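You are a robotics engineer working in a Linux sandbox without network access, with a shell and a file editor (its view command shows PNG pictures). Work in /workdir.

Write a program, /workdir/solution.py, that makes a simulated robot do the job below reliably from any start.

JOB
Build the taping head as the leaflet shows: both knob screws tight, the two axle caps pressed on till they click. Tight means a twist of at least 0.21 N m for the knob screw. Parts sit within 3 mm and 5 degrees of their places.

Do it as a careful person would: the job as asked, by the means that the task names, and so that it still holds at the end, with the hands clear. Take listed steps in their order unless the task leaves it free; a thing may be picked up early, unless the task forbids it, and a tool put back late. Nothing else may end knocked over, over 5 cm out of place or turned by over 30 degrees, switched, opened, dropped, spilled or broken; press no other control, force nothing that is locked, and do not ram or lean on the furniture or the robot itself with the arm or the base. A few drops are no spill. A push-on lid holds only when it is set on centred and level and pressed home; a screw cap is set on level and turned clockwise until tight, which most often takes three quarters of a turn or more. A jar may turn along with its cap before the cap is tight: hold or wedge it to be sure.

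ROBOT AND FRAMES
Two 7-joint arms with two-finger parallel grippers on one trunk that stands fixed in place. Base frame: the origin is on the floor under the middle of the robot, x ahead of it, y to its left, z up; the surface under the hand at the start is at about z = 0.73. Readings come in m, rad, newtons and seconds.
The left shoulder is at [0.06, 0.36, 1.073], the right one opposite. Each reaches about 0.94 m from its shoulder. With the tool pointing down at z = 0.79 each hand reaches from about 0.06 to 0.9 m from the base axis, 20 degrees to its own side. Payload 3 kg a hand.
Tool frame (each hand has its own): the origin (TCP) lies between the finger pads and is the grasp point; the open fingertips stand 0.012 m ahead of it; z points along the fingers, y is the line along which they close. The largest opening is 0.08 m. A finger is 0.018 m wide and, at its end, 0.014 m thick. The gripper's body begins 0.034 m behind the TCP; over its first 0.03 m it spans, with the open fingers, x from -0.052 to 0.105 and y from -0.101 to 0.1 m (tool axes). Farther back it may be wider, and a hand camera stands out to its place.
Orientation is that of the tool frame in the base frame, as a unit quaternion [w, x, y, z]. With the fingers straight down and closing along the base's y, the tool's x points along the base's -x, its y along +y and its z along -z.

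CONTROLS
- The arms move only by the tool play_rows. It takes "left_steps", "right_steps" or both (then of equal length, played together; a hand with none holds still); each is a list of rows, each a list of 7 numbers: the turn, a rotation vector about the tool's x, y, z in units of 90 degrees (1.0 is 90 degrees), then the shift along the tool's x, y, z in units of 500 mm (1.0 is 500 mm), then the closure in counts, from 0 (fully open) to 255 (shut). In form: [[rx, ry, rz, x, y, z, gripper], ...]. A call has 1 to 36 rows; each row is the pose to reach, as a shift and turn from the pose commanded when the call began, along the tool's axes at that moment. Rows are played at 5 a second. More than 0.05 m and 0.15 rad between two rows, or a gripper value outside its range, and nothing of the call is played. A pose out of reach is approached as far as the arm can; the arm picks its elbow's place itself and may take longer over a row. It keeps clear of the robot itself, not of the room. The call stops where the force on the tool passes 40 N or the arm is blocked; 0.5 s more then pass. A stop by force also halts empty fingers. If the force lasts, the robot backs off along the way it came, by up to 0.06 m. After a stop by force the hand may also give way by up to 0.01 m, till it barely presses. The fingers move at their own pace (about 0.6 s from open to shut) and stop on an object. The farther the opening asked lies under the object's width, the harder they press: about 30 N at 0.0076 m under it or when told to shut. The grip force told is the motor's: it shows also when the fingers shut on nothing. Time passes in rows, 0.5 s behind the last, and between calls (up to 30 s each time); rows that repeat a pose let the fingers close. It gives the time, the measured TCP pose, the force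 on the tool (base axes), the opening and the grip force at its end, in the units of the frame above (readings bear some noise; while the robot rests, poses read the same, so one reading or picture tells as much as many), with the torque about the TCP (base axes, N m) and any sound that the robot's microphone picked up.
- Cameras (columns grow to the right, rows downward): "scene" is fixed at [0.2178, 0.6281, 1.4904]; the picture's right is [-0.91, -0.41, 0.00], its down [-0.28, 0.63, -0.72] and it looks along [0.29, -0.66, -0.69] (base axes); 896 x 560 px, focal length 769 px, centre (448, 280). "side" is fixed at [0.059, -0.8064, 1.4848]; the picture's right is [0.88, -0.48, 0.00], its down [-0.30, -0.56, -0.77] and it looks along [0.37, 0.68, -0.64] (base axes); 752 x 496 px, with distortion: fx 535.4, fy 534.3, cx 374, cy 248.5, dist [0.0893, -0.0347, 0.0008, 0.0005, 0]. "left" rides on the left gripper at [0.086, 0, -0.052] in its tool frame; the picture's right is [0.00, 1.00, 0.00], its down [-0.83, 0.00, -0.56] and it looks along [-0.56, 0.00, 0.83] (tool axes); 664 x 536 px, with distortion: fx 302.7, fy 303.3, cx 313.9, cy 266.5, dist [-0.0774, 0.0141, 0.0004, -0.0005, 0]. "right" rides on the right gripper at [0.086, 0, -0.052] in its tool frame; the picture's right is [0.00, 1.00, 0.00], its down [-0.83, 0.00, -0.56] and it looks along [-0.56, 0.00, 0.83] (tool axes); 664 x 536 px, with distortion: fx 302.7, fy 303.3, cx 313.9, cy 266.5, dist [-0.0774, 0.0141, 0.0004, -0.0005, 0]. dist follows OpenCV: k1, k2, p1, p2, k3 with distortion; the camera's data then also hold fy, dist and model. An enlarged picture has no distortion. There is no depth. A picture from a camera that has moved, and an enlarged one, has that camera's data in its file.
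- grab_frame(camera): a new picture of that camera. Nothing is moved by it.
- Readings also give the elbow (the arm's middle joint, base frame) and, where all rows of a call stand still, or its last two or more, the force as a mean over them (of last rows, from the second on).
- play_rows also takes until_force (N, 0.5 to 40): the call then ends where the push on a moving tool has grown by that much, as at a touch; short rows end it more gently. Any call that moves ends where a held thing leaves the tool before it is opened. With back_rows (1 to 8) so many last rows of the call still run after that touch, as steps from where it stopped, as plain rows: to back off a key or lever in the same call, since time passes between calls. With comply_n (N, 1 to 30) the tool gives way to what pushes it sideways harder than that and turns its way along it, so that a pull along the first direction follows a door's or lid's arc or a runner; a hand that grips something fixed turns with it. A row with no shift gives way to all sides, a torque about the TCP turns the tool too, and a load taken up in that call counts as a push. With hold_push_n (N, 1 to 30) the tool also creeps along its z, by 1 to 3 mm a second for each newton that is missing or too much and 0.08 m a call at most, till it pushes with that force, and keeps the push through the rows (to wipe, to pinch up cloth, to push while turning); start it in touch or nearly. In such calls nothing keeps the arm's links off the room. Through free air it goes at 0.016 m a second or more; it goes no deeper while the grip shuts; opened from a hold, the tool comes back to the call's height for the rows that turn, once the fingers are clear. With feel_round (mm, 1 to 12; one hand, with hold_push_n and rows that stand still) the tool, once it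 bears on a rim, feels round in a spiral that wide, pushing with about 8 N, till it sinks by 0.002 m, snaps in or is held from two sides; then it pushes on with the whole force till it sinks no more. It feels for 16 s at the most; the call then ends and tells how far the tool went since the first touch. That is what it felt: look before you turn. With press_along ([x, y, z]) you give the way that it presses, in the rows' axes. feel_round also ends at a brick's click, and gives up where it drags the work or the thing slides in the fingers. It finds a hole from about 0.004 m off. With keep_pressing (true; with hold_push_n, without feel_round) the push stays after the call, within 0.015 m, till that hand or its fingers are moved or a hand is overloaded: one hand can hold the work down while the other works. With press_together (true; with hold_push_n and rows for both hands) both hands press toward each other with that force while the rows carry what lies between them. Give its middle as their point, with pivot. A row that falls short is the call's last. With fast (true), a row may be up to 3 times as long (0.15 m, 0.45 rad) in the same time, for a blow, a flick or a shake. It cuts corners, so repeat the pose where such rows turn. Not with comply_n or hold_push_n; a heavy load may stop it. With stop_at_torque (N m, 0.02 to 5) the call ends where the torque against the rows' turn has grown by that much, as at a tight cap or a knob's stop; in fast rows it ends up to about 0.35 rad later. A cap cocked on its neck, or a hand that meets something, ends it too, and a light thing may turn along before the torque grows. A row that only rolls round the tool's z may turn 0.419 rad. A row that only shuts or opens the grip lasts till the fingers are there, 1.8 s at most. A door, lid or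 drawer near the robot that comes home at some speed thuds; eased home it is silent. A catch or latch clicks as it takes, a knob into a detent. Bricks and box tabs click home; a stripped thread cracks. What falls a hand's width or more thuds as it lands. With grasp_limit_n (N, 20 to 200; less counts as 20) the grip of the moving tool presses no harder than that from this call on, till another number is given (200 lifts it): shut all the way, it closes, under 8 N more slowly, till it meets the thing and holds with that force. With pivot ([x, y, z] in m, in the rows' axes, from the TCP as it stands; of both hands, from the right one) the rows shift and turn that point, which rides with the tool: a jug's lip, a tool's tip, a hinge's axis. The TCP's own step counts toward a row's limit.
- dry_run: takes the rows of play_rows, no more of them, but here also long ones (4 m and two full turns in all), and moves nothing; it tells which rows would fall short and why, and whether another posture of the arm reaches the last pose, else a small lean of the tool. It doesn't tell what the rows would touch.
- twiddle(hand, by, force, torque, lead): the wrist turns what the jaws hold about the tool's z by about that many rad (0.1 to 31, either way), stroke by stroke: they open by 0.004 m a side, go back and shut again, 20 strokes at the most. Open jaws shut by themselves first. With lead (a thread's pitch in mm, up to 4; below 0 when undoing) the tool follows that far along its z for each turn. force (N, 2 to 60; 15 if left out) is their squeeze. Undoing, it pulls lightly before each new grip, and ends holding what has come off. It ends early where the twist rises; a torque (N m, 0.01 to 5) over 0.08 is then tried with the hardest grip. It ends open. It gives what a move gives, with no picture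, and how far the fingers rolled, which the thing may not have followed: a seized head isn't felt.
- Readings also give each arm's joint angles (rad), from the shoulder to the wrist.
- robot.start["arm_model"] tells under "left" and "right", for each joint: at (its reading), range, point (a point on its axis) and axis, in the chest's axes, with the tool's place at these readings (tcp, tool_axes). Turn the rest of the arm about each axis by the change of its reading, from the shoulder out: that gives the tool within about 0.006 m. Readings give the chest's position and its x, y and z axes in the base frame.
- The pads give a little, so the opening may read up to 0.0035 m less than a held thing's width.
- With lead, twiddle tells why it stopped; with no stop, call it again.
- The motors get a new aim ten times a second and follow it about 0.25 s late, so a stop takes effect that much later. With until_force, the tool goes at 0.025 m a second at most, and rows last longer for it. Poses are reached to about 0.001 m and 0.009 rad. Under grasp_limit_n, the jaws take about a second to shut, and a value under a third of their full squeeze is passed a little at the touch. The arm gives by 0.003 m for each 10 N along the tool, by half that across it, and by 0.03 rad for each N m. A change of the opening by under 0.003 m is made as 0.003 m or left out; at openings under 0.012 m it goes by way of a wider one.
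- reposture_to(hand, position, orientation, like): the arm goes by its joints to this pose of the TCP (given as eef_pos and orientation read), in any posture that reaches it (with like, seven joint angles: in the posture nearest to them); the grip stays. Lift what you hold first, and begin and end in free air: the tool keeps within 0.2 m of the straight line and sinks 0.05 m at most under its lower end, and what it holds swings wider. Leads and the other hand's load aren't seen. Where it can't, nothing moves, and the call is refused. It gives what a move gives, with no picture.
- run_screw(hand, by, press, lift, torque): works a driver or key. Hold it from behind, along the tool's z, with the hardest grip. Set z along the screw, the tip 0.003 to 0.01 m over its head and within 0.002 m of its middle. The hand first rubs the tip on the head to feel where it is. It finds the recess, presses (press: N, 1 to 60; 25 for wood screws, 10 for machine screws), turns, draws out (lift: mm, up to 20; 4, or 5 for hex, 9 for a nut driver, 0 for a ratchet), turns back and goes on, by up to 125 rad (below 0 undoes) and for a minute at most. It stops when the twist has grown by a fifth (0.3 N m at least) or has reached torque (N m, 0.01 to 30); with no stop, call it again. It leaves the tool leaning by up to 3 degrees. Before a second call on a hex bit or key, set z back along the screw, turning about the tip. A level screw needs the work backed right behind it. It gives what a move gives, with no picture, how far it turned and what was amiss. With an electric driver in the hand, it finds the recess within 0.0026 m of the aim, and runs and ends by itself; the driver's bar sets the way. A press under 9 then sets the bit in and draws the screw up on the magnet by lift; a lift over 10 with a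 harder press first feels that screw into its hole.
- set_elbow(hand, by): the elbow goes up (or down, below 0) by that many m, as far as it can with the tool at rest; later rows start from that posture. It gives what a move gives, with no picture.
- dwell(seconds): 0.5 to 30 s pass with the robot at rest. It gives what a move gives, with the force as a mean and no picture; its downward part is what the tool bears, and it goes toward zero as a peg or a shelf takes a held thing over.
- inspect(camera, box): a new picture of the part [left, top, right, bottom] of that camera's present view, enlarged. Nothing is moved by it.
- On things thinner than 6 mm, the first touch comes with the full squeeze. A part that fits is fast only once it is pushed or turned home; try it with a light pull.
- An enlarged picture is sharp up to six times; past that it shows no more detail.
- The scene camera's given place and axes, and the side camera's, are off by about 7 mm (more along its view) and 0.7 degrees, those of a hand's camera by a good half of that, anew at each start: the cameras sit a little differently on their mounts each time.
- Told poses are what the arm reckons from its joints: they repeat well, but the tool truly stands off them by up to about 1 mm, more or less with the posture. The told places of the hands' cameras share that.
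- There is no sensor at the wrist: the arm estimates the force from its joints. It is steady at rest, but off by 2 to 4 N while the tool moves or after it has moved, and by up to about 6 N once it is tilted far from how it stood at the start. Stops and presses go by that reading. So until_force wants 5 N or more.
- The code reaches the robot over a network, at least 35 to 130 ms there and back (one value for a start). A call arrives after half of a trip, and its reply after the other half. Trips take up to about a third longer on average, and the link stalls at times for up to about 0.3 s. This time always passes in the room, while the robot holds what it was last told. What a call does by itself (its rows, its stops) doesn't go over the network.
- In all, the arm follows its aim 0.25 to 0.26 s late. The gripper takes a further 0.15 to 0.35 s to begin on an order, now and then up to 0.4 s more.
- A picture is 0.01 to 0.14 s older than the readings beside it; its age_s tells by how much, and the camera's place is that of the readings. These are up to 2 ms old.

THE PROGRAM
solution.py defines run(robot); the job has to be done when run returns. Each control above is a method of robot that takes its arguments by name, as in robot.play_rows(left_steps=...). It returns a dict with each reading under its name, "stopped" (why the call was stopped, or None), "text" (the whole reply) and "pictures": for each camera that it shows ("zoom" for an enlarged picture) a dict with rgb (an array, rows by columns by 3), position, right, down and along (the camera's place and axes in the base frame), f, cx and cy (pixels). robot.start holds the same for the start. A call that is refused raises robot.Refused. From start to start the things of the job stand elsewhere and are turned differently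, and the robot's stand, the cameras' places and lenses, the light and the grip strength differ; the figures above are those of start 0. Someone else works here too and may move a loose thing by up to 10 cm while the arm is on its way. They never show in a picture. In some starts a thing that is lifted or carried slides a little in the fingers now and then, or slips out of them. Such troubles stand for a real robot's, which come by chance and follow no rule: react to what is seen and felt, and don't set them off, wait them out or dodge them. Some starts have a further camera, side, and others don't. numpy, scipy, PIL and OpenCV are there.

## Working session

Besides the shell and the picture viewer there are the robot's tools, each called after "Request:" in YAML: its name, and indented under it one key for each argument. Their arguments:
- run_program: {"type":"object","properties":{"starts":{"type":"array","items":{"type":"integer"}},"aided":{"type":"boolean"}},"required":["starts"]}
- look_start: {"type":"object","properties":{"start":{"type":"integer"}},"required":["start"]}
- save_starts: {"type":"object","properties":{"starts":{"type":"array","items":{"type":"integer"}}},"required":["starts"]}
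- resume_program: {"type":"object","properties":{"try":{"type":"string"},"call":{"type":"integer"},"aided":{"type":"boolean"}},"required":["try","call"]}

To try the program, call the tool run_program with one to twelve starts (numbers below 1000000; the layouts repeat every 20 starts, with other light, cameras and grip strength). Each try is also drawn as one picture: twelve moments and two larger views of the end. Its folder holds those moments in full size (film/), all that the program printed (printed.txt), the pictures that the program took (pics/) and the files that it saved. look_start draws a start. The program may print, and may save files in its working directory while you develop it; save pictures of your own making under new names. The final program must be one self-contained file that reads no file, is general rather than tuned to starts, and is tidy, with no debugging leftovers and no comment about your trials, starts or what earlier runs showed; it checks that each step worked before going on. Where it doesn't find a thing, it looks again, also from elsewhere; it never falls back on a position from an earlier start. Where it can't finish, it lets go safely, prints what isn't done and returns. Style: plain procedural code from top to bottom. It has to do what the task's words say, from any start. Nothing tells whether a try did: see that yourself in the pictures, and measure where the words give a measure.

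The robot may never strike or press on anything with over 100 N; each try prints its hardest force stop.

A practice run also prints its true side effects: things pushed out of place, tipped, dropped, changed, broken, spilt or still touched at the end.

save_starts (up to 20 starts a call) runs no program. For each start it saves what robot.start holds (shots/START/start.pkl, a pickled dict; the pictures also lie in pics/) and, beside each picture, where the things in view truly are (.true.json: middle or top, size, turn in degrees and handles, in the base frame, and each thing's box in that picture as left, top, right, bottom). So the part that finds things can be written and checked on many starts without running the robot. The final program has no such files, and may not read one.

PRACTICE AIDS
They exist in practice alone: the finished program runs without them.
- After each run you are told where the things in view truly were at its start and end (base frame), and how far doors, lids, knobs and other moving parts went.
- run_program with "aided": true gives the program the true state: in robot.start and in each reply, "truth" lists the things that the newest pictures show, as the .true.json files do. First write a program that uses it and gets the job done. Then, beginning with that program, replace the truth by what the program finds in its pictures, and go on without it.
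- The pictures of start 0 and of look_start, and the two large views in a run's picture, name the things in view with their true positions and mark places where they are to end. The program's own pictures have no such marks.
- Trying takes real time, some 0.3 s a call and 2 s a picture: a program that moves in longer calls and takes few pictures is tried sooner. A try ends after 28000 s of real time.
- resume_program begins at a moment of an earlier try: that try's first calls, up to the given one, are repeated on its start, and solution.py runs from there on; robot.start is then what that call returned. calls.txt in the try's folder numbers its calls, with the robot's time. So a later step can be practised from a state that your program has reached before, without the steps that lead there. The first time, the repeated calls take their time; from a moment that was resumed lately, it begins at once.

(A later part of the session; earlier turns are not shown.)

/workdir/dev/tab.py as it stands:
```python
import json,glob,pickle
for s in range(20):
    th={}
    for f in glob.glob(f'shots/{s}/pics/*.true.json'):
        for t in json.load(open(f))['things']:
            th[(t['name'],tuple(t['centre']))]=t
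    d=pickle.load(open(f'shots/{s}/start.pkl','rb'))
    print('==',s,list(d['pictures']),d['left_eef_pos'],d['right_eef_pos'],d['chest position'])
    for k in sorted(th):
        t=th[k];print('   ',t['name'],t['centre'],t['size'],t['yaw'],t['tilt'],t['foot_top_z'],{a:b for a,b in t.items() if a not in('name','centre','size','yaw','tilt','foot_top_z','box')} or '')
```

View /workdir/dev/m0.png

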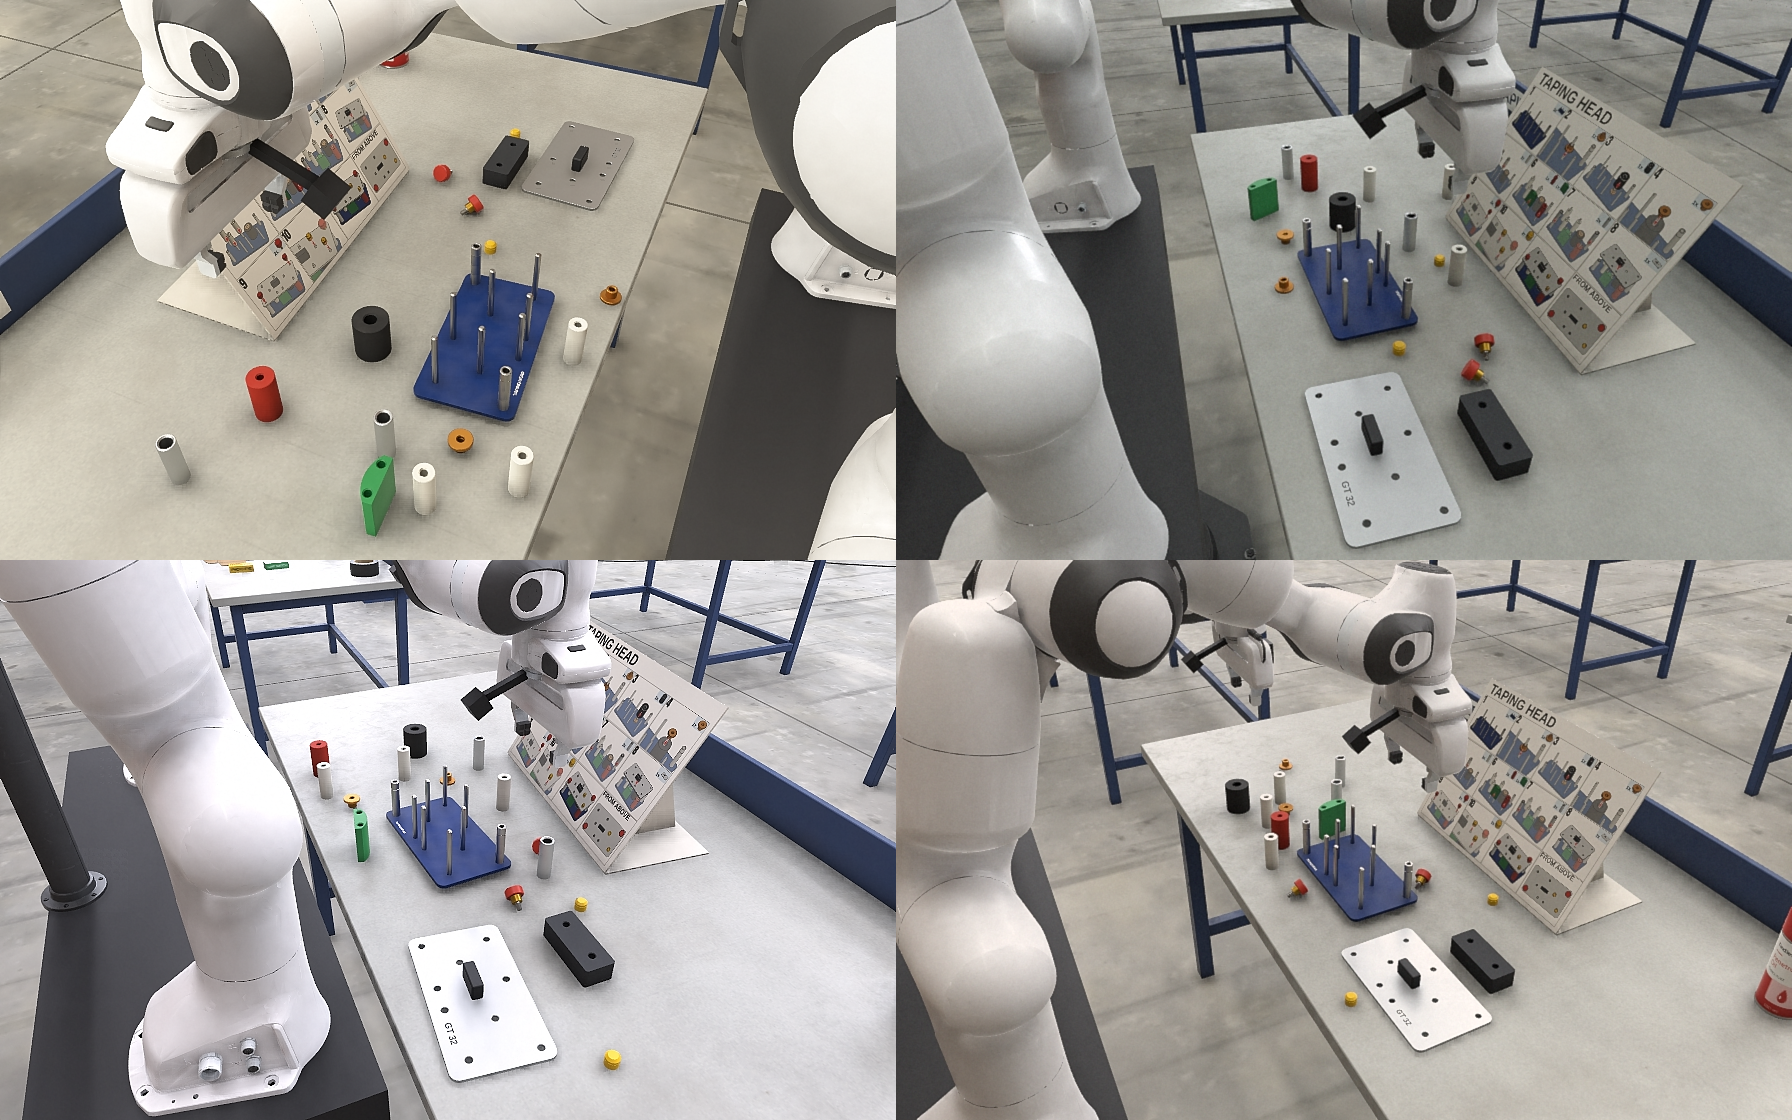

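```bash
cd /workdir; python3 dev/tab.py > dev/tab.txt; grep -E "==|head frame|cover plate" dev/tab.txt | cut -c1-110; grep -c . dev/tab.txt
cat > solution.py <<'E'
import numpy as np, cv2, pickle
from scipy.spatial.transform import Rotation as Rot
def rq(q): return Rot.from_quat([q[1],q[2],q[3],q[0]])
def run(robot):
    s=robot.start
    def go(hand,p0,R0,p,R):
        dp=R0.inv().apply(np.array(p)-p0); rv=(R0.inv()*R).as_rotvec()
        n=int(max(np.linalg.norm(dp)/0.04,np.linalg.norm(rv)/0.12))+1
        rows=[list(rv*(i+1)/n/(np.pi/2))+list(dp*(i+1)/n/0.5)+[0] for i in range(n)]
        return robot.play_rows(**{hand+'_steps':rows})
    R0=rq(s['right_orientation']); p0=np.array(s['right_eef_pos'])
    r=go('right',p0,R0,[0.56,-0.08,1.0],Rot.from_euler('y',-15,degrees=True)*R0)
    print(r['text']); print(r.keys(), r['pictures'].keys())
    r=robot.grab_frame(camera='right')
    print(r['text'])
    k=0
    for y in range(0,400,130):
        for x in range(60,560,160):
            r=robot.inspect(camera='right',box=[x,y,x+190,y+150])
            z=r['pictures']['zoom']; print({a:(b if a!='rgb' else b.shape) for a,b in z.items()}, r['time'])
E
```

```text
== 0 ['scene', 'right', 'left', 'side'] [0.5954, 0.2232, 1.0569] [0.5444, -0.3405, 1.0438] [-0.0002, 0.0001, 1
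    cover plate [0.455, -0.454, 0.746] [0.23, 0.13, 0.031] -92.0 0 [0.73, 0.761] 
    head frame [0.445, -0.008, 0.778] [0.23, 0.13, 0.095] -85.0 0 [0.73, 0.825] 
== 1 ['scene', 'right', 'left', 'side'] [0.6, 0.3178, 1.0513] [0.5117, -0.1345, 1.0016] [0.0, 0.0001, 1.073]
    cover plate [0.376, -0.314, 0.746] [0.23, 0.13, 0.031] -92.0 0 [0.73, 0.761] 
    head frame [0.442, -0.01, 0.778] [0.23, 0.13, 0.095] 91.0 0 [0.73, 0.825] 
== 2 ['scene', 'right', 'left', 'side'] [0.5208, 0.1836, 1.038] [0.4671, -0.2421, 0.984] [0.0001, 0.0002, 1.07
    cover plate [0.311, -0.401, 0.746] [0.23, 0.13, 0.031] -97.0 0 [0.73, 0.761] 
    head frame [0.401, -0.081, 0.778] [0.23, 0.13, 0.095] -87.0 0 [0.73, 0.825] 
== 3 ['scene', 'right', 'left', 'side'] [0.5664, 0.2241, 1.0047] [0.662, -0.1943, 1.02] [0.0001, 0.0001, 1.073
    cover plate [0.601, -0.327, 0.746] [0.23, 0.13, 0.031] -90.0 0 [0.73, 0.761] 
    head frame [0.65, -0.05, 0.778] [0.23, 0.13, 0.095] -90.0 0 [0.73, 0.825] 
== 4 ['scene', 'right', 'left', 'side'] [0.4813, 0.315, 0.9868] [0.5474, -0.1859, 1.0675] [-0.0001, -0.0, 1.07
    cover plate [0.441, -0.349, 0.746] [0.23, 0.13, 0.031] -89.0 0 [0.73, 0.761] 
    head frame [0.585, -0.044, 0.778] [0.23, 0.13, 0.095] 82.0 0 [0.73, 0.825] 
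== 5 ['scene', 'right', 'left', 'side'] [0.5207, 0.0559, 0.9951] [0.5407, -0.347, 1.0033] [0.0, 0.0001, 1.073]
    cover plate [0.457, -0.408, 0.746] [0.23, 0.13, 0.031] -102.0 0 [0.73, 0.761] 
    head frame [0.56, -0.11, 0.778] [0.23, 0.13, 0.095] 87.0 0 [0.73, 0.825] 
== 6 ['scene', 'right', 'left', 'side'] [0.4919, 0.2378, 1.0661] [0.6047, -0.2042, 1.0621] [0.0001, -0.0, 1.07
    cover plate [0.287, -0.312, 0.746] [0.23, 0.13, 0.031] -90.0 0 [0.73, 0.761] 
    head frame [0.408, -0.049, 0.778] [0.23, 0.13, 0.095] -90.0 0 [0.73, 0.825] 
== 7 ['scene', 'right', 'left', 'side'] [0.5053, 0.2817, 1.0873] [0.5148, -0.2228, 1.0054] [0.0001, -0.0002, 1
    cover plate [0.383, -0.408, 0.746] [0.23, 0.13, 0.031] 104.0 0 [0.73, 0.761] 
    head frame [0.489, -0.042, 0.778] [0.23, 0.13, 0.095] -18.0 0 [0.73, 0.825] 
== 8 ['scene', 'right', 'left', 'side'] [0.5527, -0.0152, 1.0396] [0.5044, -0.4062, 1.0629] [0.0001, 0.0001, 1
    cover plate [0.307, -0.54, 0.746] [0.23, 0.13, 0.031] 94.0 0 [0.73, 0.761] 
    head frame [0.382, -0.18, 0.778] [0.23, 0.13, 0.095] -87.0 0 [0.73, 0.825] 
== 9 ['scene', 'right', 'left', 'side'] [0.6522, 0.1828, 1.0312] [0.4638, -0.2606, 1.0629] [0.0002, -0.0001, 1
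    cover plate [0.419, -0.411, 0.746] [0.23, 0.13, 0.031] -107.0 0 [0.73, 0.761] 
    head frame [0.577, -0.087, 0.778] [0.23, 0.13, 0.095] -81.0 0 [0.73, 0.825] 
== 10 ['scene', 'right', 'left', 'side'] [0.4833, 0.043, 1.0241] [0.485, -0.3317, 1.0083] [0.0001, -0.0001, 1.
    cover plate [0.346, -0.42, 0.746] [0.23, 0.13, 0.031] -90.0 0 [0.73, 0.761] 
    head frame [0.423, -0.146, 0.778] [0.23, 0.13, 0.095] -85.0 0 [0.73, 0.825] 
== 11 ['scene', 'right', 'left', 'side'] [0.5045, 0.1463, 0.9989] [0.4325, -0.3085, 1.0438] [-0.0001, -0.0002,
    cover plate [0.411, -0.368, 0.746] [0.23, 0.13, 0.031] -95.0 0 [0.73, 0.761] 
    head frame [0.503, -0.069, 0.778] [0.23, 0.13, 0.095] 90.0 0 [0.73, 0.825] 
== 12 ['scene', 'right', 'left', 'side'] [0.5753, 0.1677, 1.0499] [0.513, -0.2118, 1.0556] [0.0, -0.0002, 1.07
    cover plate [0.509, -0.305, 0.746] [0.23, 0.13, 0.031] -90.0 0 [0.73, 0.761] 
    head frame [0.528, -0.037, 0.778] [0.23, 0.13, 0.095] -89.0 0 [0.73, 0.825] 
== 13 ['scene', 'right', 'left', 'side'] [0.5951, 0.3624, 0.9989] [0.6075, -0.2234, 0.9855] [-0.0002, -0.0002,
    cover plate [0.411, -0.251, 0.746] [0.23, 0.13, 0.031] 97.0 0 [0.73, 0.761] 
    head frame [0.571, 0.061, 0.778] [0.23, 0.13, 0.095] -76.0 0 [0.73, 0.825] 
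== 14 ['scene', 'right', 'left', 'side'] [0.5921, 0.1411, 1.0008] [0.63, -0.2696, 0.9802] [-0.0001, -0.0002, 1
    cover plate [0.461, -0.437, 0.746] [0.23, 0.13, 0.031] 94.0 0 [0.73, 0.761] 
    head frame [0.549, -0.153, 0.778] [0.23, 0.13, 0.095] -91.0 0 [0.73, 0.825] 
== 15 ['scene', 'right', 'left', 'side'] [0.6132, 0.2462, 1.0153] [0.584, -0.2298, 1.0746] [-0.0002, 0.0, 1.07
    cover plate [0.317, -0.286, 0.746] [0.23, 0.13, 0.031] -93.0 0 [0.73, 0.761] 
    head frame [0.391, 0.03, 0.778] [0.23, 0.13, 0.095] -178.0 0 [0.73, 0.825] 
== 16 ['scene', 'right', 'left', 'side'] [0.5571, 0.2069, 1.0674] [0.5615, -0.2384, 0.9818] [-0.0001, 0.0001, 
    cover plate [0.42, -0.467, 0.746] [0.23, 0.13, 0.031] 89.0 0 [0.73, 0.761] 
    head frame [0.545, -0.09, 0.778] [0.23, 0.13, 0.095] -79.0 0 [0.73, 0.825] 
== 17 ['scene', 'right', 'left', 'side'] [0.6661, 0.1641, 0.9885] [0.4502, -0.288, 1.0186] [-0.0001, 0.0, 1.07
    cover plate [0.324, -0.45, 0.746] [0.23, 0.13, 0.031] 112.0 0 [0.73, 0.761] 
    head frame [0.41, -0.109, 0.778] [0.23, 0.13, 0.095] -85.0 0 [0.73, 0.825] 
== 18 ['scene', 'right', 'left', 'side'] [0.5054, 0.2783, 1.0705] [0.6111, -0.1673, 0.9865] [0.0001, -0.0001, 
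    cover plate [0.404, -0.249, 0.746] [0.23, 0.13, 0.031] -89.0 0 [0.73, 0.761] 
    head frame [0.521, 0.011, 0.778] [0.23, 0.13, 0.095] 179.0 0 [0.73, 0.825] 
== 19 ['scene', 'right', 'left', 'side'] [0.5956, 0.2802, 1.0399] [0.6385, -0.225, 1.074] [-0.0, 0.0, 1.0731]
    cover plate [0.352, -0.35, 0.746] [0.23, 0.13, 0.031] -99.0 0 [0.73, 0.761] 
    head frame [0.457, -0.054, 0.778] [0.23, 0.13, 0.095] -90.0 0 [0.73, 0.825] 
340
```

Request:
run_program:
  starts: [0]

```text
start 0: the program crashed; ended at 2 s after 3 calls; force stops 0; side effects: none; picture: runs/002_start0/film.png
truly, at the start (base frame, m): head frame middle [0.445, -0.008, 0.778], turned -85.0 degrees; spacer sleeve middle [0.491, 0.192, 0.764], turned -99.0 degrees; spacer sleeve middle [0.689, 0.316, 0.764], turned 137.0 degrees; guide roller middle [0.421, 0.236, 0.763], turned 148.0 degrees; guide roller middle [0.336, -0.032, 0.763], turned -83.0 degrees; guide roller middle [0.335, 0.174, 0.763], turned 112.0 degrees; wiper roller middle [0.649, 0.198, 0.763], turned -75.0 degrees; press roller middle [0.58, 0.057, 0.758], turned -97.0 degrees; flanged bush middle [0.321, -0.161, 0.739], turned 178.0 degrees; flanged bush middle [0.415, 0.152, 0.739], turned -76.0 degrees; tape chute middle [0.466, 0.263, 0.763], turned -85.0 degrees; cover plate middle [0.455, -0.454, 0.746], turned -92.0 degrees; knob screw middle [0.648, -0.326, 0.74], turned -102.0 degrees; knob screw middle [0.575, -0.257, 0.74], turned 71.0 degrees; axle cap middle [0.512, -0.185, 0.738], turned 26.0 degrees; axle cap middle [0.583, -0.485, 0.738], turned -34.0 degrees
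truly, at the end (base frame, m): head frame middle [0.445, -0.008, 0.778], turned -85.0 degrees; spacer sleeve middle [0.491, 0.192, 0.764], turned -99.0 degrees; spacer sleeve middle [0.689, 0.316, 0.764], turned 137.0 degrees; guide roller middle [0.421, 0.236, 0.763], turned 148.0 degrees; guide roller middle [0.336, -0.032, 0.763], turned -83.0 degrees; guide roller middle [0.335, 0.174, 0.763], turned 112.0 degrees; wiper roller middle [0.649, 0.198, 0.763], turned -75.0 degrees; press roller middle [0.58, 0.057, 0.758], turned -97.0 degrees; flanged bush middle [0.321, -0.161, 0.739], turned 178.0 degrees; flanged bush middle [0.415, 0.152, 0.739], turned -76.0 degrees; tape chute middle [0.466, 0.263, 0.763], turned -85.0 degrees; cover plate middle [0.455, -0.454, 0.746], turned -92.0 degrees; knob screw middle [0.648, -0.326, 0.74], turned -102.0 degrees; knob screw middle [0.575, -0.257, 0.74], turned 71.0 degrees; axle cap middle [0.512, -0.185, 0.738], turned 26.0 degrees; axle cap middle [0.583, -0.485, 0.738], turned -34.0 degrees
time: 2.0
left_eef_pos: [0.5951, 0.223, 1.057]
left_orientation: [-0.001, 0.001, 1.0, 0.001]
left_wrist_force: [1.1, -0.1, -0.1]
left_moment: [0.02, 0.09, 0.0]
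left_finger_gap: 0.0802
left_grip_force: 0.1
left_joint angles: [0.154, 0.03, 0.098, 2.07, -0.003, 1.044, 0.251]
left_elbow: [0.149, 0.3381, 1.3859]
right_eef_pos: [0.5598, -0.0795, 0.9999]
right_orientation: [0.131, -0.001, 0.991, -0.002]
right_wrist_force: [-2.1, -2.0, -1.2]
right_moment: [0.2, -0.4, 0.11]
right_finger_gap: 0.0802
right_grip_force: 0.0
right_joint angles: [0.239, 0.073, 0.293, 2.244, -0.271, 0.616, 0.733]
right_elbow: [0.153, -0.3129, 1.3821]
right joints allow a turn about the tool's z of: [1.222, -4.363]
chest position: [-0.0004, -0.0001, 1.073]
chest axes: [[1.0, 0.0001, 0.0002], [-0.0001, 1.0, 0.0002], [-0.0002, -0.0002, 1.0]]
dict_keys(['stopped', 'text', 'time', 'left_eef_pos', 'left_orientation', 'left_wrist_force', 'left_moment', 'left_finger_gap', 'left_grip_force', 'left_joint angles', 'left_elbow', 'right_eef_pos', 'right_orientation', 'right_wrist_force', 'right_moment', 'right_finger_gap', 'right_grip_force', 'right_joint angles', 'right_elbow', "right joints allow a turn about the tool's z of", 'chest position', 'chest axes', 'pictures']) dict_keys([])
taken
Traceback (most recent call last):
  File "solution.py", line 20, in run
    z=r['pictures']['zoom']; print({a:(b if a!='rgb' else b.shape) for a,b in z.items()}, r['time'])
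                                                                                          ~^^^^^^^^
KeyError: 'time'
```

```bash
cd /workdir; sed -i "s/, r\['time'\])/)/" solution.py; ls -R runs/002_start0; cat runs/002_start0/calls.txt
```

```text
runs/002_start0:
calls.txt
film
film.png
pics
printed.txt
solution.py

runs/002_start0/film:
00_0s.png
01_0s.png
02_0s.png
03_0s.png
04_0s.png
05_0s.png
06_2s.png
07_2s.png
08_2s.png
09_2s.png
10_2s.png
11_2s.png

runs/002_start0/pics:
000_left.json
000_left.png
000_right.json
000_right.png
000_scene.json
000_scene.png
000_side.json
000_side.png
002_right.json
002_right.png
003_zoom.json
003_zoom.png
1 2.0 s play_rows
2 2.0 s grab_frame
3 2.1 s inspect
```

Request:
run_program:
  starts: [0]

```text
start 0: the program crashed; ended at 2 s after 6 calls; force stops 0; side effects: none; picture: runs/003_start0/film.png
truly, at the start (base frame, m): head frame middle [0.445, -0.008, 0.778], turned -85.0 degrees; spacer sleeve middle [0.491, 0.192, 0.764], turned -99.0 degrees; spacer sleeve middle [0.689, 0.316, 0.764], turned 137.0 degrees; guide roller middle [0.421, 0.236, 0.763], turned 148.0 degrees; guide roller middle [0.336, -0.032, 0.763], turned -83.0 degrees; guide roller middle [0.335, 0.174, 0.763], turned 112.0 degrees; wiper roller middle [0.649, 0.198, 0.763], turned -75.0 degrees; press roller middle [0.58, 0.057, 0.758], turned -97.0 degrees; flanged bush middle [0.321, -0.161, 0.739], turned 178.0 degrees; flanged bush middle [0.415, 0.152, 0.739], turned -76.0 degrees; tape chute middle [0.466, 0.263, 0.763], turned -85.0 degrees; cover plate middle [0.455, -0.454, 0.746], turned -92.0 degrees; knob screw middle [0.648, -0.326, 0.74], turned -102.0 degrees; knob screw middle [0.575, -0.257, 0.74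], turned 71.0 degrees; axle cap middle [0.512, -0.185, 0.738], turned 26.0 degrees; axle cap middle [0.583, -0.485, 0.738], turned -34.0 degrees
truly, at the end (base frame, m): head frame middle [0.445, -0.008, 0.778], turned -85.0 degrees; spacer sleeve middle [0.491, 0.192, 0.764], turned -99.0 degrees; spacer sleeve middle [0.689, 0.316, 0.764], turned 137.0 degrees; guide roller middle [0.421, 0.236, 0.763], turned 148.0 degrees; guide roller middle [0.336, -0.032, 0.763], turned -83.0 degrees; guide roller middle [0.335, 0.174, 0.763], turned 112.0 degrees; wiper roller middle [0.649, 0.198, 0.763], turned -75.0 degrees; press roller middle [0.58, 0.057, 0.758], turned -97.0 degrees; flanged bush middle [0.321, -0.161, 0.739], turned 178.0 degrees; flanged bush middle [0.415, 0.152, 0.739], turned -76.0 degrees; tape chute middle [0.466, 0.263, 0.763], turned -85.0 degrees; cover plate middle [0.455, -0.454, 0.746], turned -92.0 degrees; knob screw middle [0.648, -0.326, 0.74], turned -102.0 degrees; knob screw middle [0.575, -0.257, 0.74], turned 71.0 degrees; axle cap middle [0.512, -0.185, 0.738], turned 26.0 degrees; axle cap middle [0.583, -0.485, 0.738], turned -34.0 degrees
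 0.2]
left_moment: [-0.09, 0.15, -0.03]
left_finger_gap: 0.0802
left_grip_force: 0.1
left_joint angles: [0.154, 0.03, 0.098, 2.07, -0.003, 1.044, 0.251]
left_elbow: [0.149, 0.3381, 1.3859]
right_eef_pos: [0.5597, -0.0793, 1.0001]
right_orientation: [0.129, 0.002, 0.992, -0.001]
right_wrist_force: [-2.0, -1.9, -0.9]
right_moment: [0.22, -0.41, 0.06]
right_finger_gap: 0.0802
right_grip_force: 0.0
right_joint angles: [0.239, 0.073, 0.295, 2.243, -0.265, 0.623, 0.731]
right_elbow: [0.154, -0.3129, 1.3821]
right joints allow a turn about the tool's z of: [1.222, -4.363]
chest position: [-0.0003, 0.0, 1.073]
chest axes: [[1.0, 0.0, 0.0001], [0.0, 1.0, 0.0001], [-0.0001, -0.0001, 1.0]]
dict_keys(['stopped', 'text', 'time', 'left_eef_pos', 'left_orientation', 'left_wrist_force', 'left_moment', 'left_finger_gap', 'left_grip_force', 'left_joint angles', 'left_elbow', 'right_eef_pos', 'right_orientation', 'right_wrist_force', 'right_moment', 'right_finger_gap', 'right_grip_force', 'right_joint angles', 'right_elbow', "right joints allow a turn about the tool's z of", 'chest position', 'chest axes', 'pictures']) dict_keys([])
taken
{'position': array([ 0.4633, -0.0785,  1.0284]), 'right': array([-1.0e-04,  1.0e+00, -3.2e-03]), 'down': array([0.6561, 0.0025, 0.7547]), 'along': array([ 0.7547, -0.002 , -0.6561]), 'f': 924.7, 'cx': 858.1, 'cy': 896.7, 'age_s': 0.019, 'rgb': (536, 664, 3)}
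{'position': array([ 0.4633, -0.0788,  1.0283]), 'right': array([-4.0e-04,  1.0e+00, -2.8e-03]), 'down': array([0.6562, 0.0023, 0.7546]), 'along': array([ 0.7546, -0.0015, -0.6562]), 'f': 974.0, 'cx': 327.4, 'cy': 914.7, 'age_s': 0.022, 'rgb': (536, 664, 3)}
{'position': array([ 0.4632, -0.0792,  1.0283]), 'right': array([-5.0e-04,  1.0e+00, -2.3e-03]), 'down': array([0.6564, 0.0021, 0.7544]), 'along': array([ 0.7544, -0.0012, -0.6564]), 'f': 920.7, 'cx': -201.5, 'cy': 895.5, 'age_s': 0.016, 'rgb': (536, 664, 3)}
Traceback (most recent call last):
  File "solution.py", line 19, in run
    r=robot.inspect(camera='right',box=[x,y,x+190,y+150])
Refused: 730 is not a number from 0 to 664
```

View /workdir/runs/003_start0/pics/002_right.png

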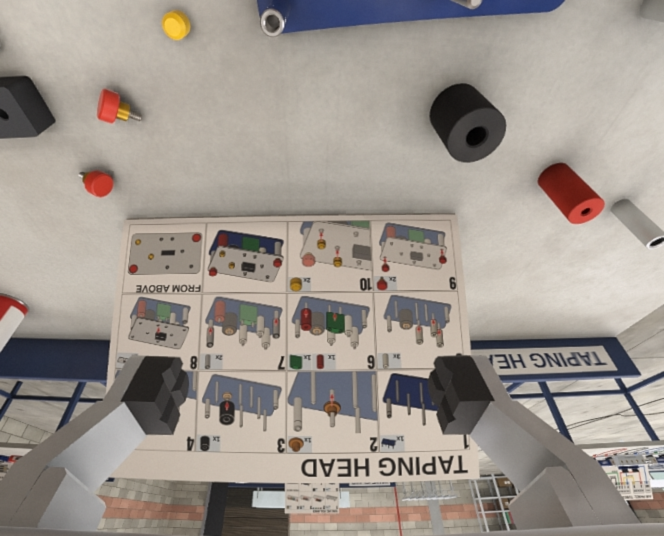

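```bash
cd /workdir; cat > solution.py <<'E'
import numpy as np, cv2, pickle
from scipy.spatial.transform import Rotation as Rot
def rq(q): return Rot.from_quat([q[1],q[2],q[3],q[0]])
def run(robot):
    s=robot.start
    def go(hand,p0,R0,p,R):
        dp=R0.inv().apply(np.array(p)-p0); rv=(R0.inv()*R).as_rotvec()
        n=int(max(np.linalg.norm(dp)/0.04,np.linalg.norm(rv)/0.12))+1
        rows=[list(rv*(i+1)/n/(np.pi/2))+list(dp*(i+1)/n/0.5)+[0] for i in range(n)]
        return robot.play_rows(**{hand+'_steps':rows})
    R0=rq(s['right_orientation']); p0=np.array(s['right_eef_pos'])
    r=go('right',p0,R0,[0.64,-0.09,1.03],Rot.from_euler('y',-32,degrees=True)*R0)
    r=robot.grab_frame(camera='right')
    Z=[]
    for y in range(20,330,90):
        for x in range(60,540,110):
            r=robot.inspect(camera='right',box=[x,y,x+120,y+97])
            Z.append(r['pictures']['zoom'])
    pickle.dump(Z,open('Z.pkl','wb'))
E
```

```text
(no output)
```

Request:
run_program:
  starts: [0]

```text
start 0: the program ran to its end; ended at 3 s after 22 calls; force stops 0; side effects: none; picture: runs/004_start0/film.png
truly, at the start (base frame, m): head frame middle [0.445, -0.008, 0.778], turned -85.0 degrees; spacer sleeve middle [0.491, 0.192, 0.764], turned -99.0 degrees; spacer sleeve middle [0.689, 0.316, 0.764], turned 137.0 degrees; guide roller middle [0.421, 0.236, 0.763], turned 148.0 degrees; guide roller middle [0.336, -0.032, 0.763], turned -83.0 degrees; guide roller middle [0.335, 0.174, 0.763], turned 112.0 degrees; wiper roller middle [0.649, 0.198, 0.763], turned -75.0 degrees; press roller middle [0.58, 0.057, 0.758], turned -97.0 degrees; flanged bush middle [0.321, -0.161, 0.739], turned 178.0 degrees; flanged bush middle [0.415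, 0.152, 0.739], turned -76.0 degrees; tape chute middle [0.466, 0.263, 0.763], turned -85.0 degrees; cover plate middle [0.455, -0.454, 0.746], turned -92.0 degrees; knob screw middle [0.648, -0.326, 0.74], turned -102.0 degrees; knob screw middle [0.575, -0.257, 0.74], turned 71.0 degrees; axle cap middle [0.512, -0.185, 0.738], turned 26.0 degrees; axle cap middle [0.583, -0.485, 0.738], turned -34.0 degrees
truly, at the end (base frame, m): head frame middle [0.445, -0.008, 0.778], turned -85.0 degrees; spacer sleeve middle [0.491, 0.192, 0.764], turned -99.0 degrees; spacer sleeve middle [0.689, 0.316, 0.764], turned 137.0 degrees; guide roller middle [0.421, 0.236, 0.763], turned 148.0 degrees; guide roller middle [0.336, -0.032, 0.763], turned -83.0 degrees; guide roller middle [0.335, 0.174, 0.763], turned 112.0 degrees; wiper roller middle [0.649, 0.198, 0.763], turned -75.0 degrees; press roller middle [0.58, 0.057, 0.758], turned -97.0 degrees; flanged bush middle [0.321, -0.161, 0.739], turned 178.0 degrees; flanged bush middle [0.415, 0.152, 0.739], turned -76.0 degrees; tape chute middle [0.466, 0.263, 0.763], turned -85.0 degrees; cover plate middle [0.455, -0.454, 0.746], turned -92.0 degrees; knob screw middle [0.648, -0.326, 0.74], turned -102.0 degrees; knob screw middle [0.575, -0.257, 0.74], turned 71.0 degrees; axle cap middle [0.512, -0.185, 0.738], turned 26.0 degrees; axle cap middle [0.583, -0.485, 0.738], turned -34.0 degrees
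```

```bash
cd /workdir; ls runs/004_start0; cat > dev/stitch.py <<'E'
import pickle,cv2,numpy as np
Z=pickle.load(open('runs/004_start0/Z.pkl','rb'))
F=1800
W,H=3200,2400
out=np.zeros((H,W,3),np.uint8)
for z in Z:
    s=F/z['f']
    M=np.array([[s,0,1600-s*z['cx']],[0,s,1700-s*z['cy']]])
    w=cv2.warpAffine(z['rgb'],M,(W,H)); m=cv2.warpAffine(np.ones(z['rgb'].shape[:2],np.uint8),M,(W,H),flags=cv2.INTER_NEAREST)
    m=cv2.erode(m,np.ones((5,5)))
    out[m>0]=w[m>0]
out=out[::-1,::-1,::-1]
cv2.imwrite('dev/leaf.png',out)
cv2.imwrite('dev/leaf_s.png',cv2.resize(out,None,fx=.4,fy=.4,interpolation=cv2.INTER_AREA))
E
python3 dev/stitch.py
```

```text
Z.pkl
calls.txt
film
film.png
pics
printed.txt
solution.py
```

View /workdir/dev/leaf_s.png

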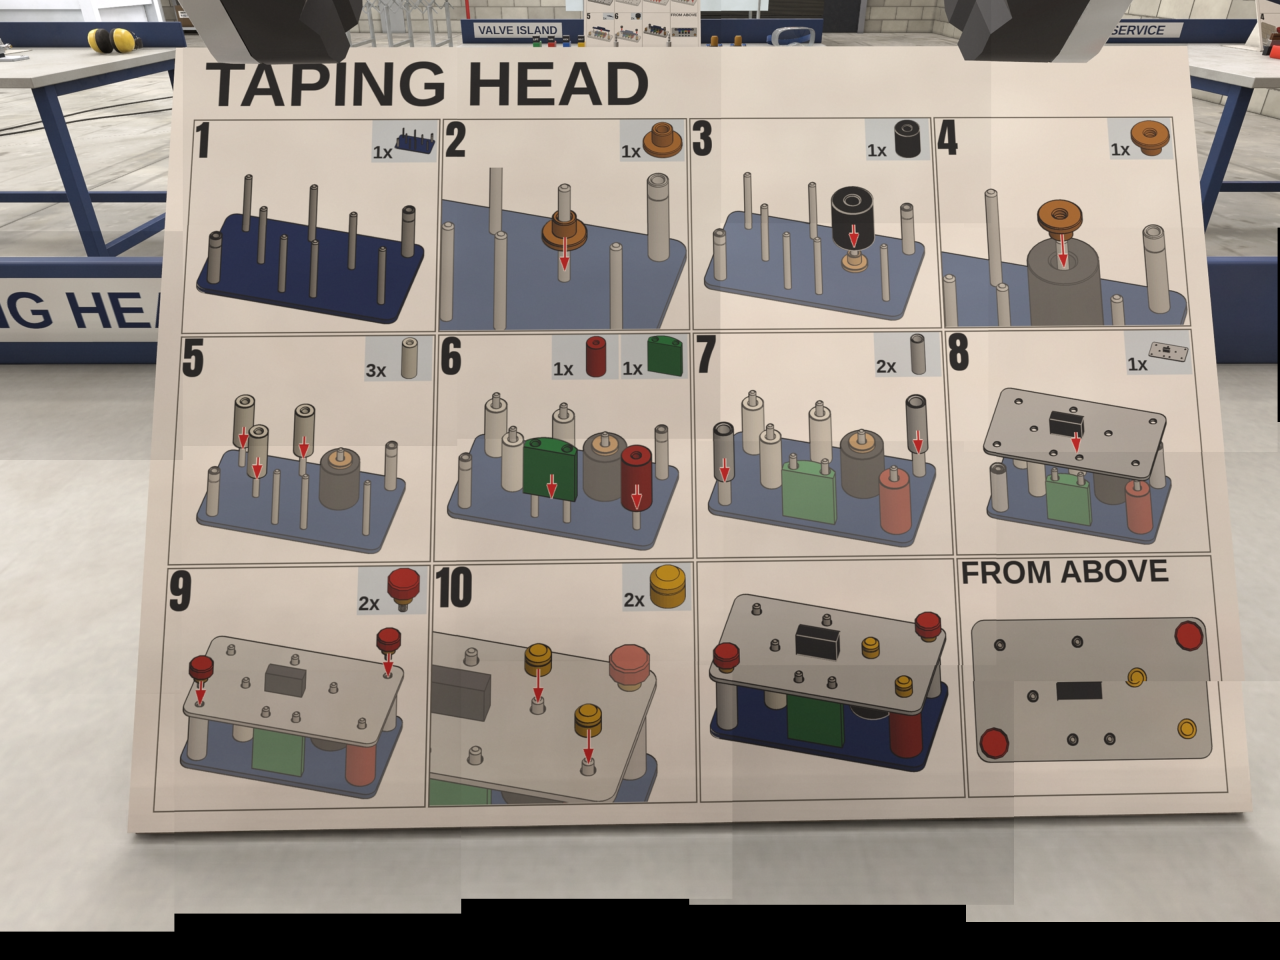

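```bash
cd /workdir; python3 -c "
import cv2
i=cv2.imread('dev/leaf.png')
cv2.imwrite('dev/a.png',i[800:1450,1050:2400]); cv2.imwrite('dev/b.png',i[1380:2050,1050:3100]); cv2.imwrite('dev/c.png',i[280:850,420:2400])"
```

```text
(no output)
```

View /workdir/dev/a.png

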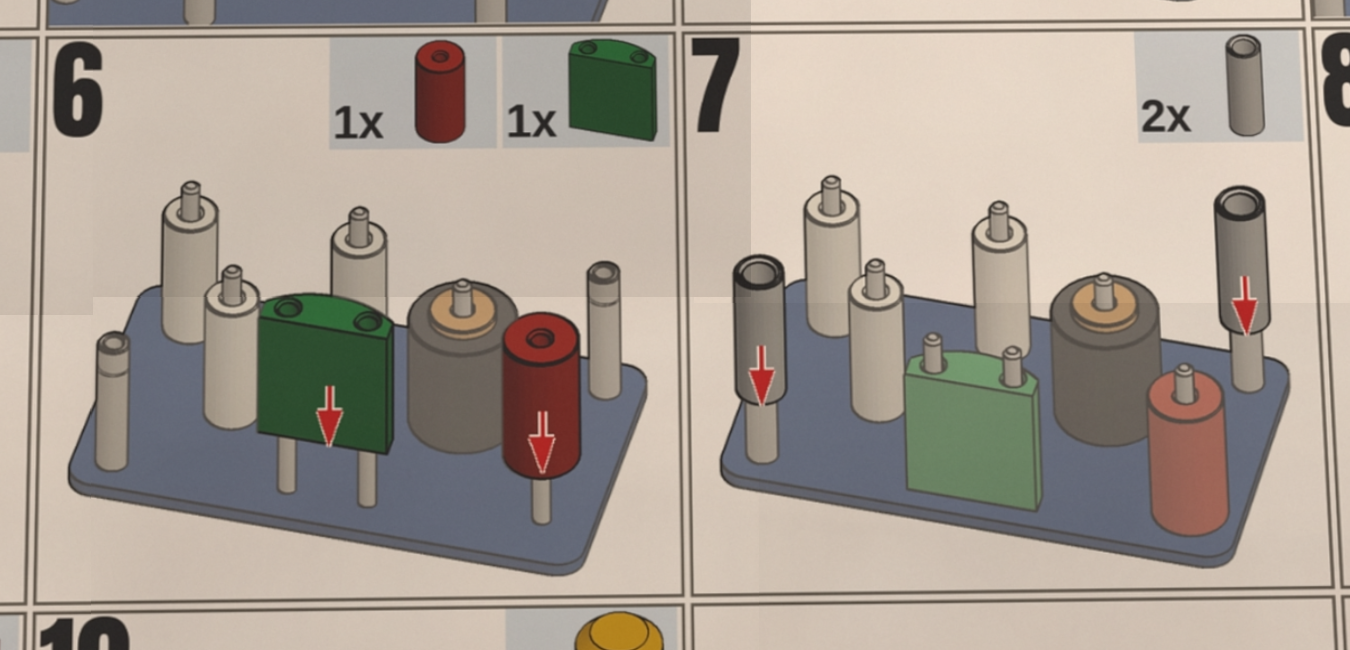

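View /workdir/dev/b.png

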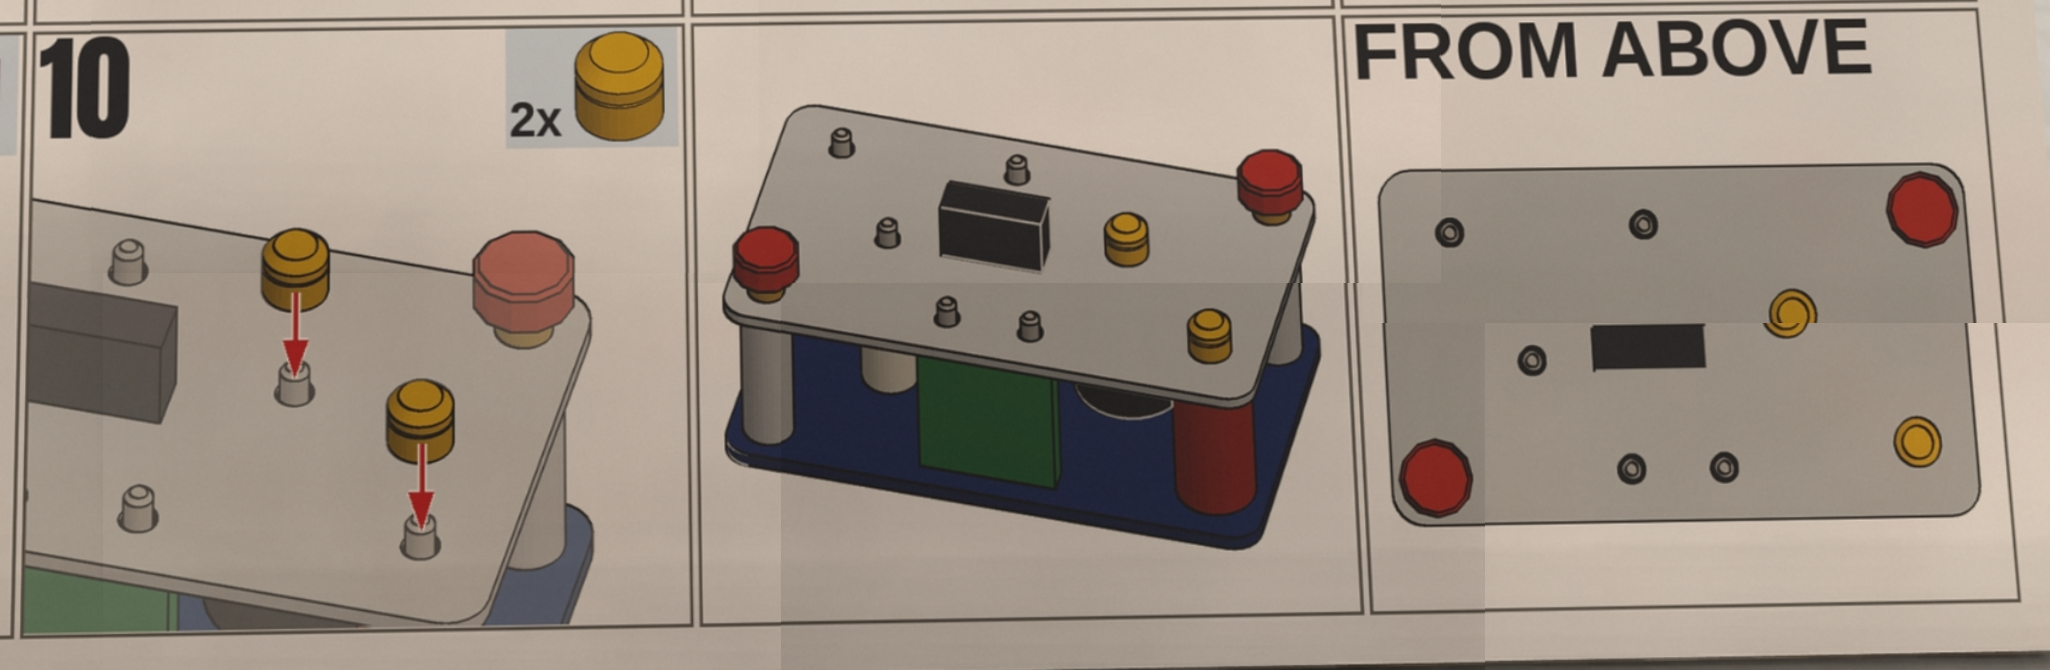

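View /workdir/dev/c.png

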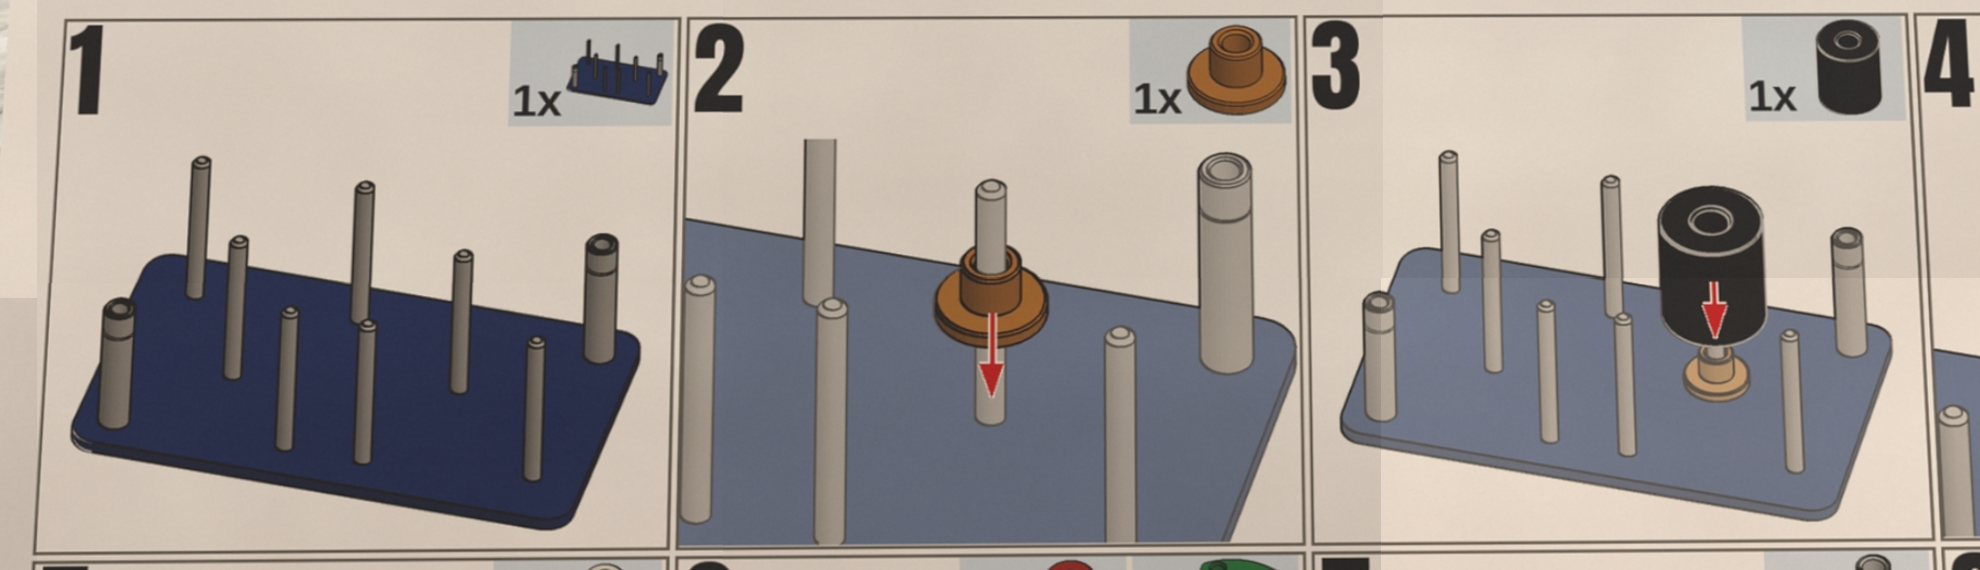

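```bash
cd /workdir; python3 -c "
import cv2,numpy as np
for k,ss in enumerate([[4,5,6,7,8,9,10,11],[12,13,14,15,16,17,18,19]]):
    ims=[cv2.resize(cv2.imread(f'shots/{s}/pics/000_scene.png'),(640,400),interpolation=cv2.INTER_AREA) for s in ss]
    ims.append(np.zeros_like(ims[0]))
    cv2.imwrite(f'dev/m{k}.png',np.vstack([np.hstack(ims[i:i+3]) for i in (0,3,6)]))
"; python3 - <<'E'
import re,numpy as np,json,glob,collections
D=collections.defaultdict(list)
for s in range(20):
    th={}
    for f in glob.glob(f'/workdir/shots/{s}/pics/*.true.json'):
        for t in json.load(open(f))['things']:
            th[(t['name'],tuple(t['centre']))]=t
    fr=[t for t in th.values() if t['name']=='head frame'][0]
    for t in th.values(): D[t['name']].append(t['centre'][:2]+list(np.array(t['centre'][:2])-fr['centre'][:2])+[t['tilt']]+t['size'])
    P=np.array([t['centre'][:2] for t in th.values()]); n=[t['name'] for t in th.values()]
    d=np.linalg.norm(P[:,None]-P[None],axis=2)+np.eye(len(P)); i,j=np.unravel_index(d.argmin(),d.shape)
    print(s,len(th),n[i],n[j],round(d.min(),3))
for k,v in D.items():
    v=np.array(v); print(k,len(v),v.min(0).round(3),v.max(0).round(3))
E
```

```text
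0 16 guide roller tape chute 0.052
1 16 guide roller axle cap 0.053
2 16 guide roller flanged bush 0.06
3 16 guide roller flanged bush 0.051
4 16 guide roller knob screw 0.057
5 16 knob screw axle cap 0.052
6 16 guide roller guide roller 0.045
7 16 spacer sleeve flanged bush 0.044
8 16 spacer sleeve flanged bush 0.072
9 16 guide roller flanged bush 0.062
10 16 axle cap axle cap 0.061
11 16 guide roller press roller 0.057
12 16 axle cap axle cap 0.049
13 16 axle cap axle cap 0.051
14 16 spacer sleeve flanged bush 0.062
15 16 knob screw knob screw 0.047
16 16 guide roller flanged bush 0.064
17 16 spacer sleeve axle cap 0.071
18 16 flanged bush tape chute 0.058
19 16 spacer sleeve guide roller 0.071
head frame 20 [ 0.382 -0.18   0.     0.     0.     0.23   0.13   0.095] [0.65  0.061 0.    0.    0.    0.23  0.13  0.095]
spacer sleeve 40 [ 0.29  -0.221 -0.238 -0.14   0.     0.022  0.022  0.068] [0.782 0.432 0.244 0.446 0.    0.022 0.022 0.068]
guide roller 60 [ 0.247 -0.26  -0.248 -0.161  0.     0.024  0.024  0.066] [0.703 0.394 0.261 0.429 0.    0.024 0.024 0.066]
wiper roller 20 [ 0.265 -0.026 -0.152  0.043  0.     0.034  0.034  0.066] [0.654 0.354 0.204 0.401 0.    0.034 0.034 0.066]
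press roller 20 [ 0.292 -0.095 -0.196 -0.046  0.     0.048  0.048  0.057] [0.643 0.506 0.135 0.495 0.    0.048 0.048 0.057]
flanged bush 40 [ 0.241 -0.161 -0.211 -0.153  0.     0.03   0.03   0.018] [7.83e-01 3.92e-01 2.55e-01 4.42e-01 1.80e+02 3.00e-02 3.00e-02 1.80e-02]
tape chute 20 [ 0.253 -0.197 -0.188 -0.088  0.     0.058  0.021  0.066] [0.685 0.33  0.264 0.425 0.    0.058 0.021 0.066]
cover plate 20 [ 0.287 -0.54  -0.16  -0.446  0.     0.23   0.13   0.031] [ 0.601 -0.249  0.01  -0.26   0.     0.23   0.13   0.031]
knob screw 40 [ 3.87e-01 -5.74e-01 -1.98e-01 -4.32e-01  6.50e+01  2.80e-02  2.80e-02
  3.50e-02] [ 7.45e-01 -4.60e-02  2.03e-01  4.00e-03  6.60e+01  2.80e-02  2.80e-02
  3.50e-02]
axle cap 40 [ 0.224 -0.552 -0.206 -0.477  0.     0.018  0.018  0.016] [0.829 0.052 0.2   0.096 0.    0.018 0.018 0.016]
```

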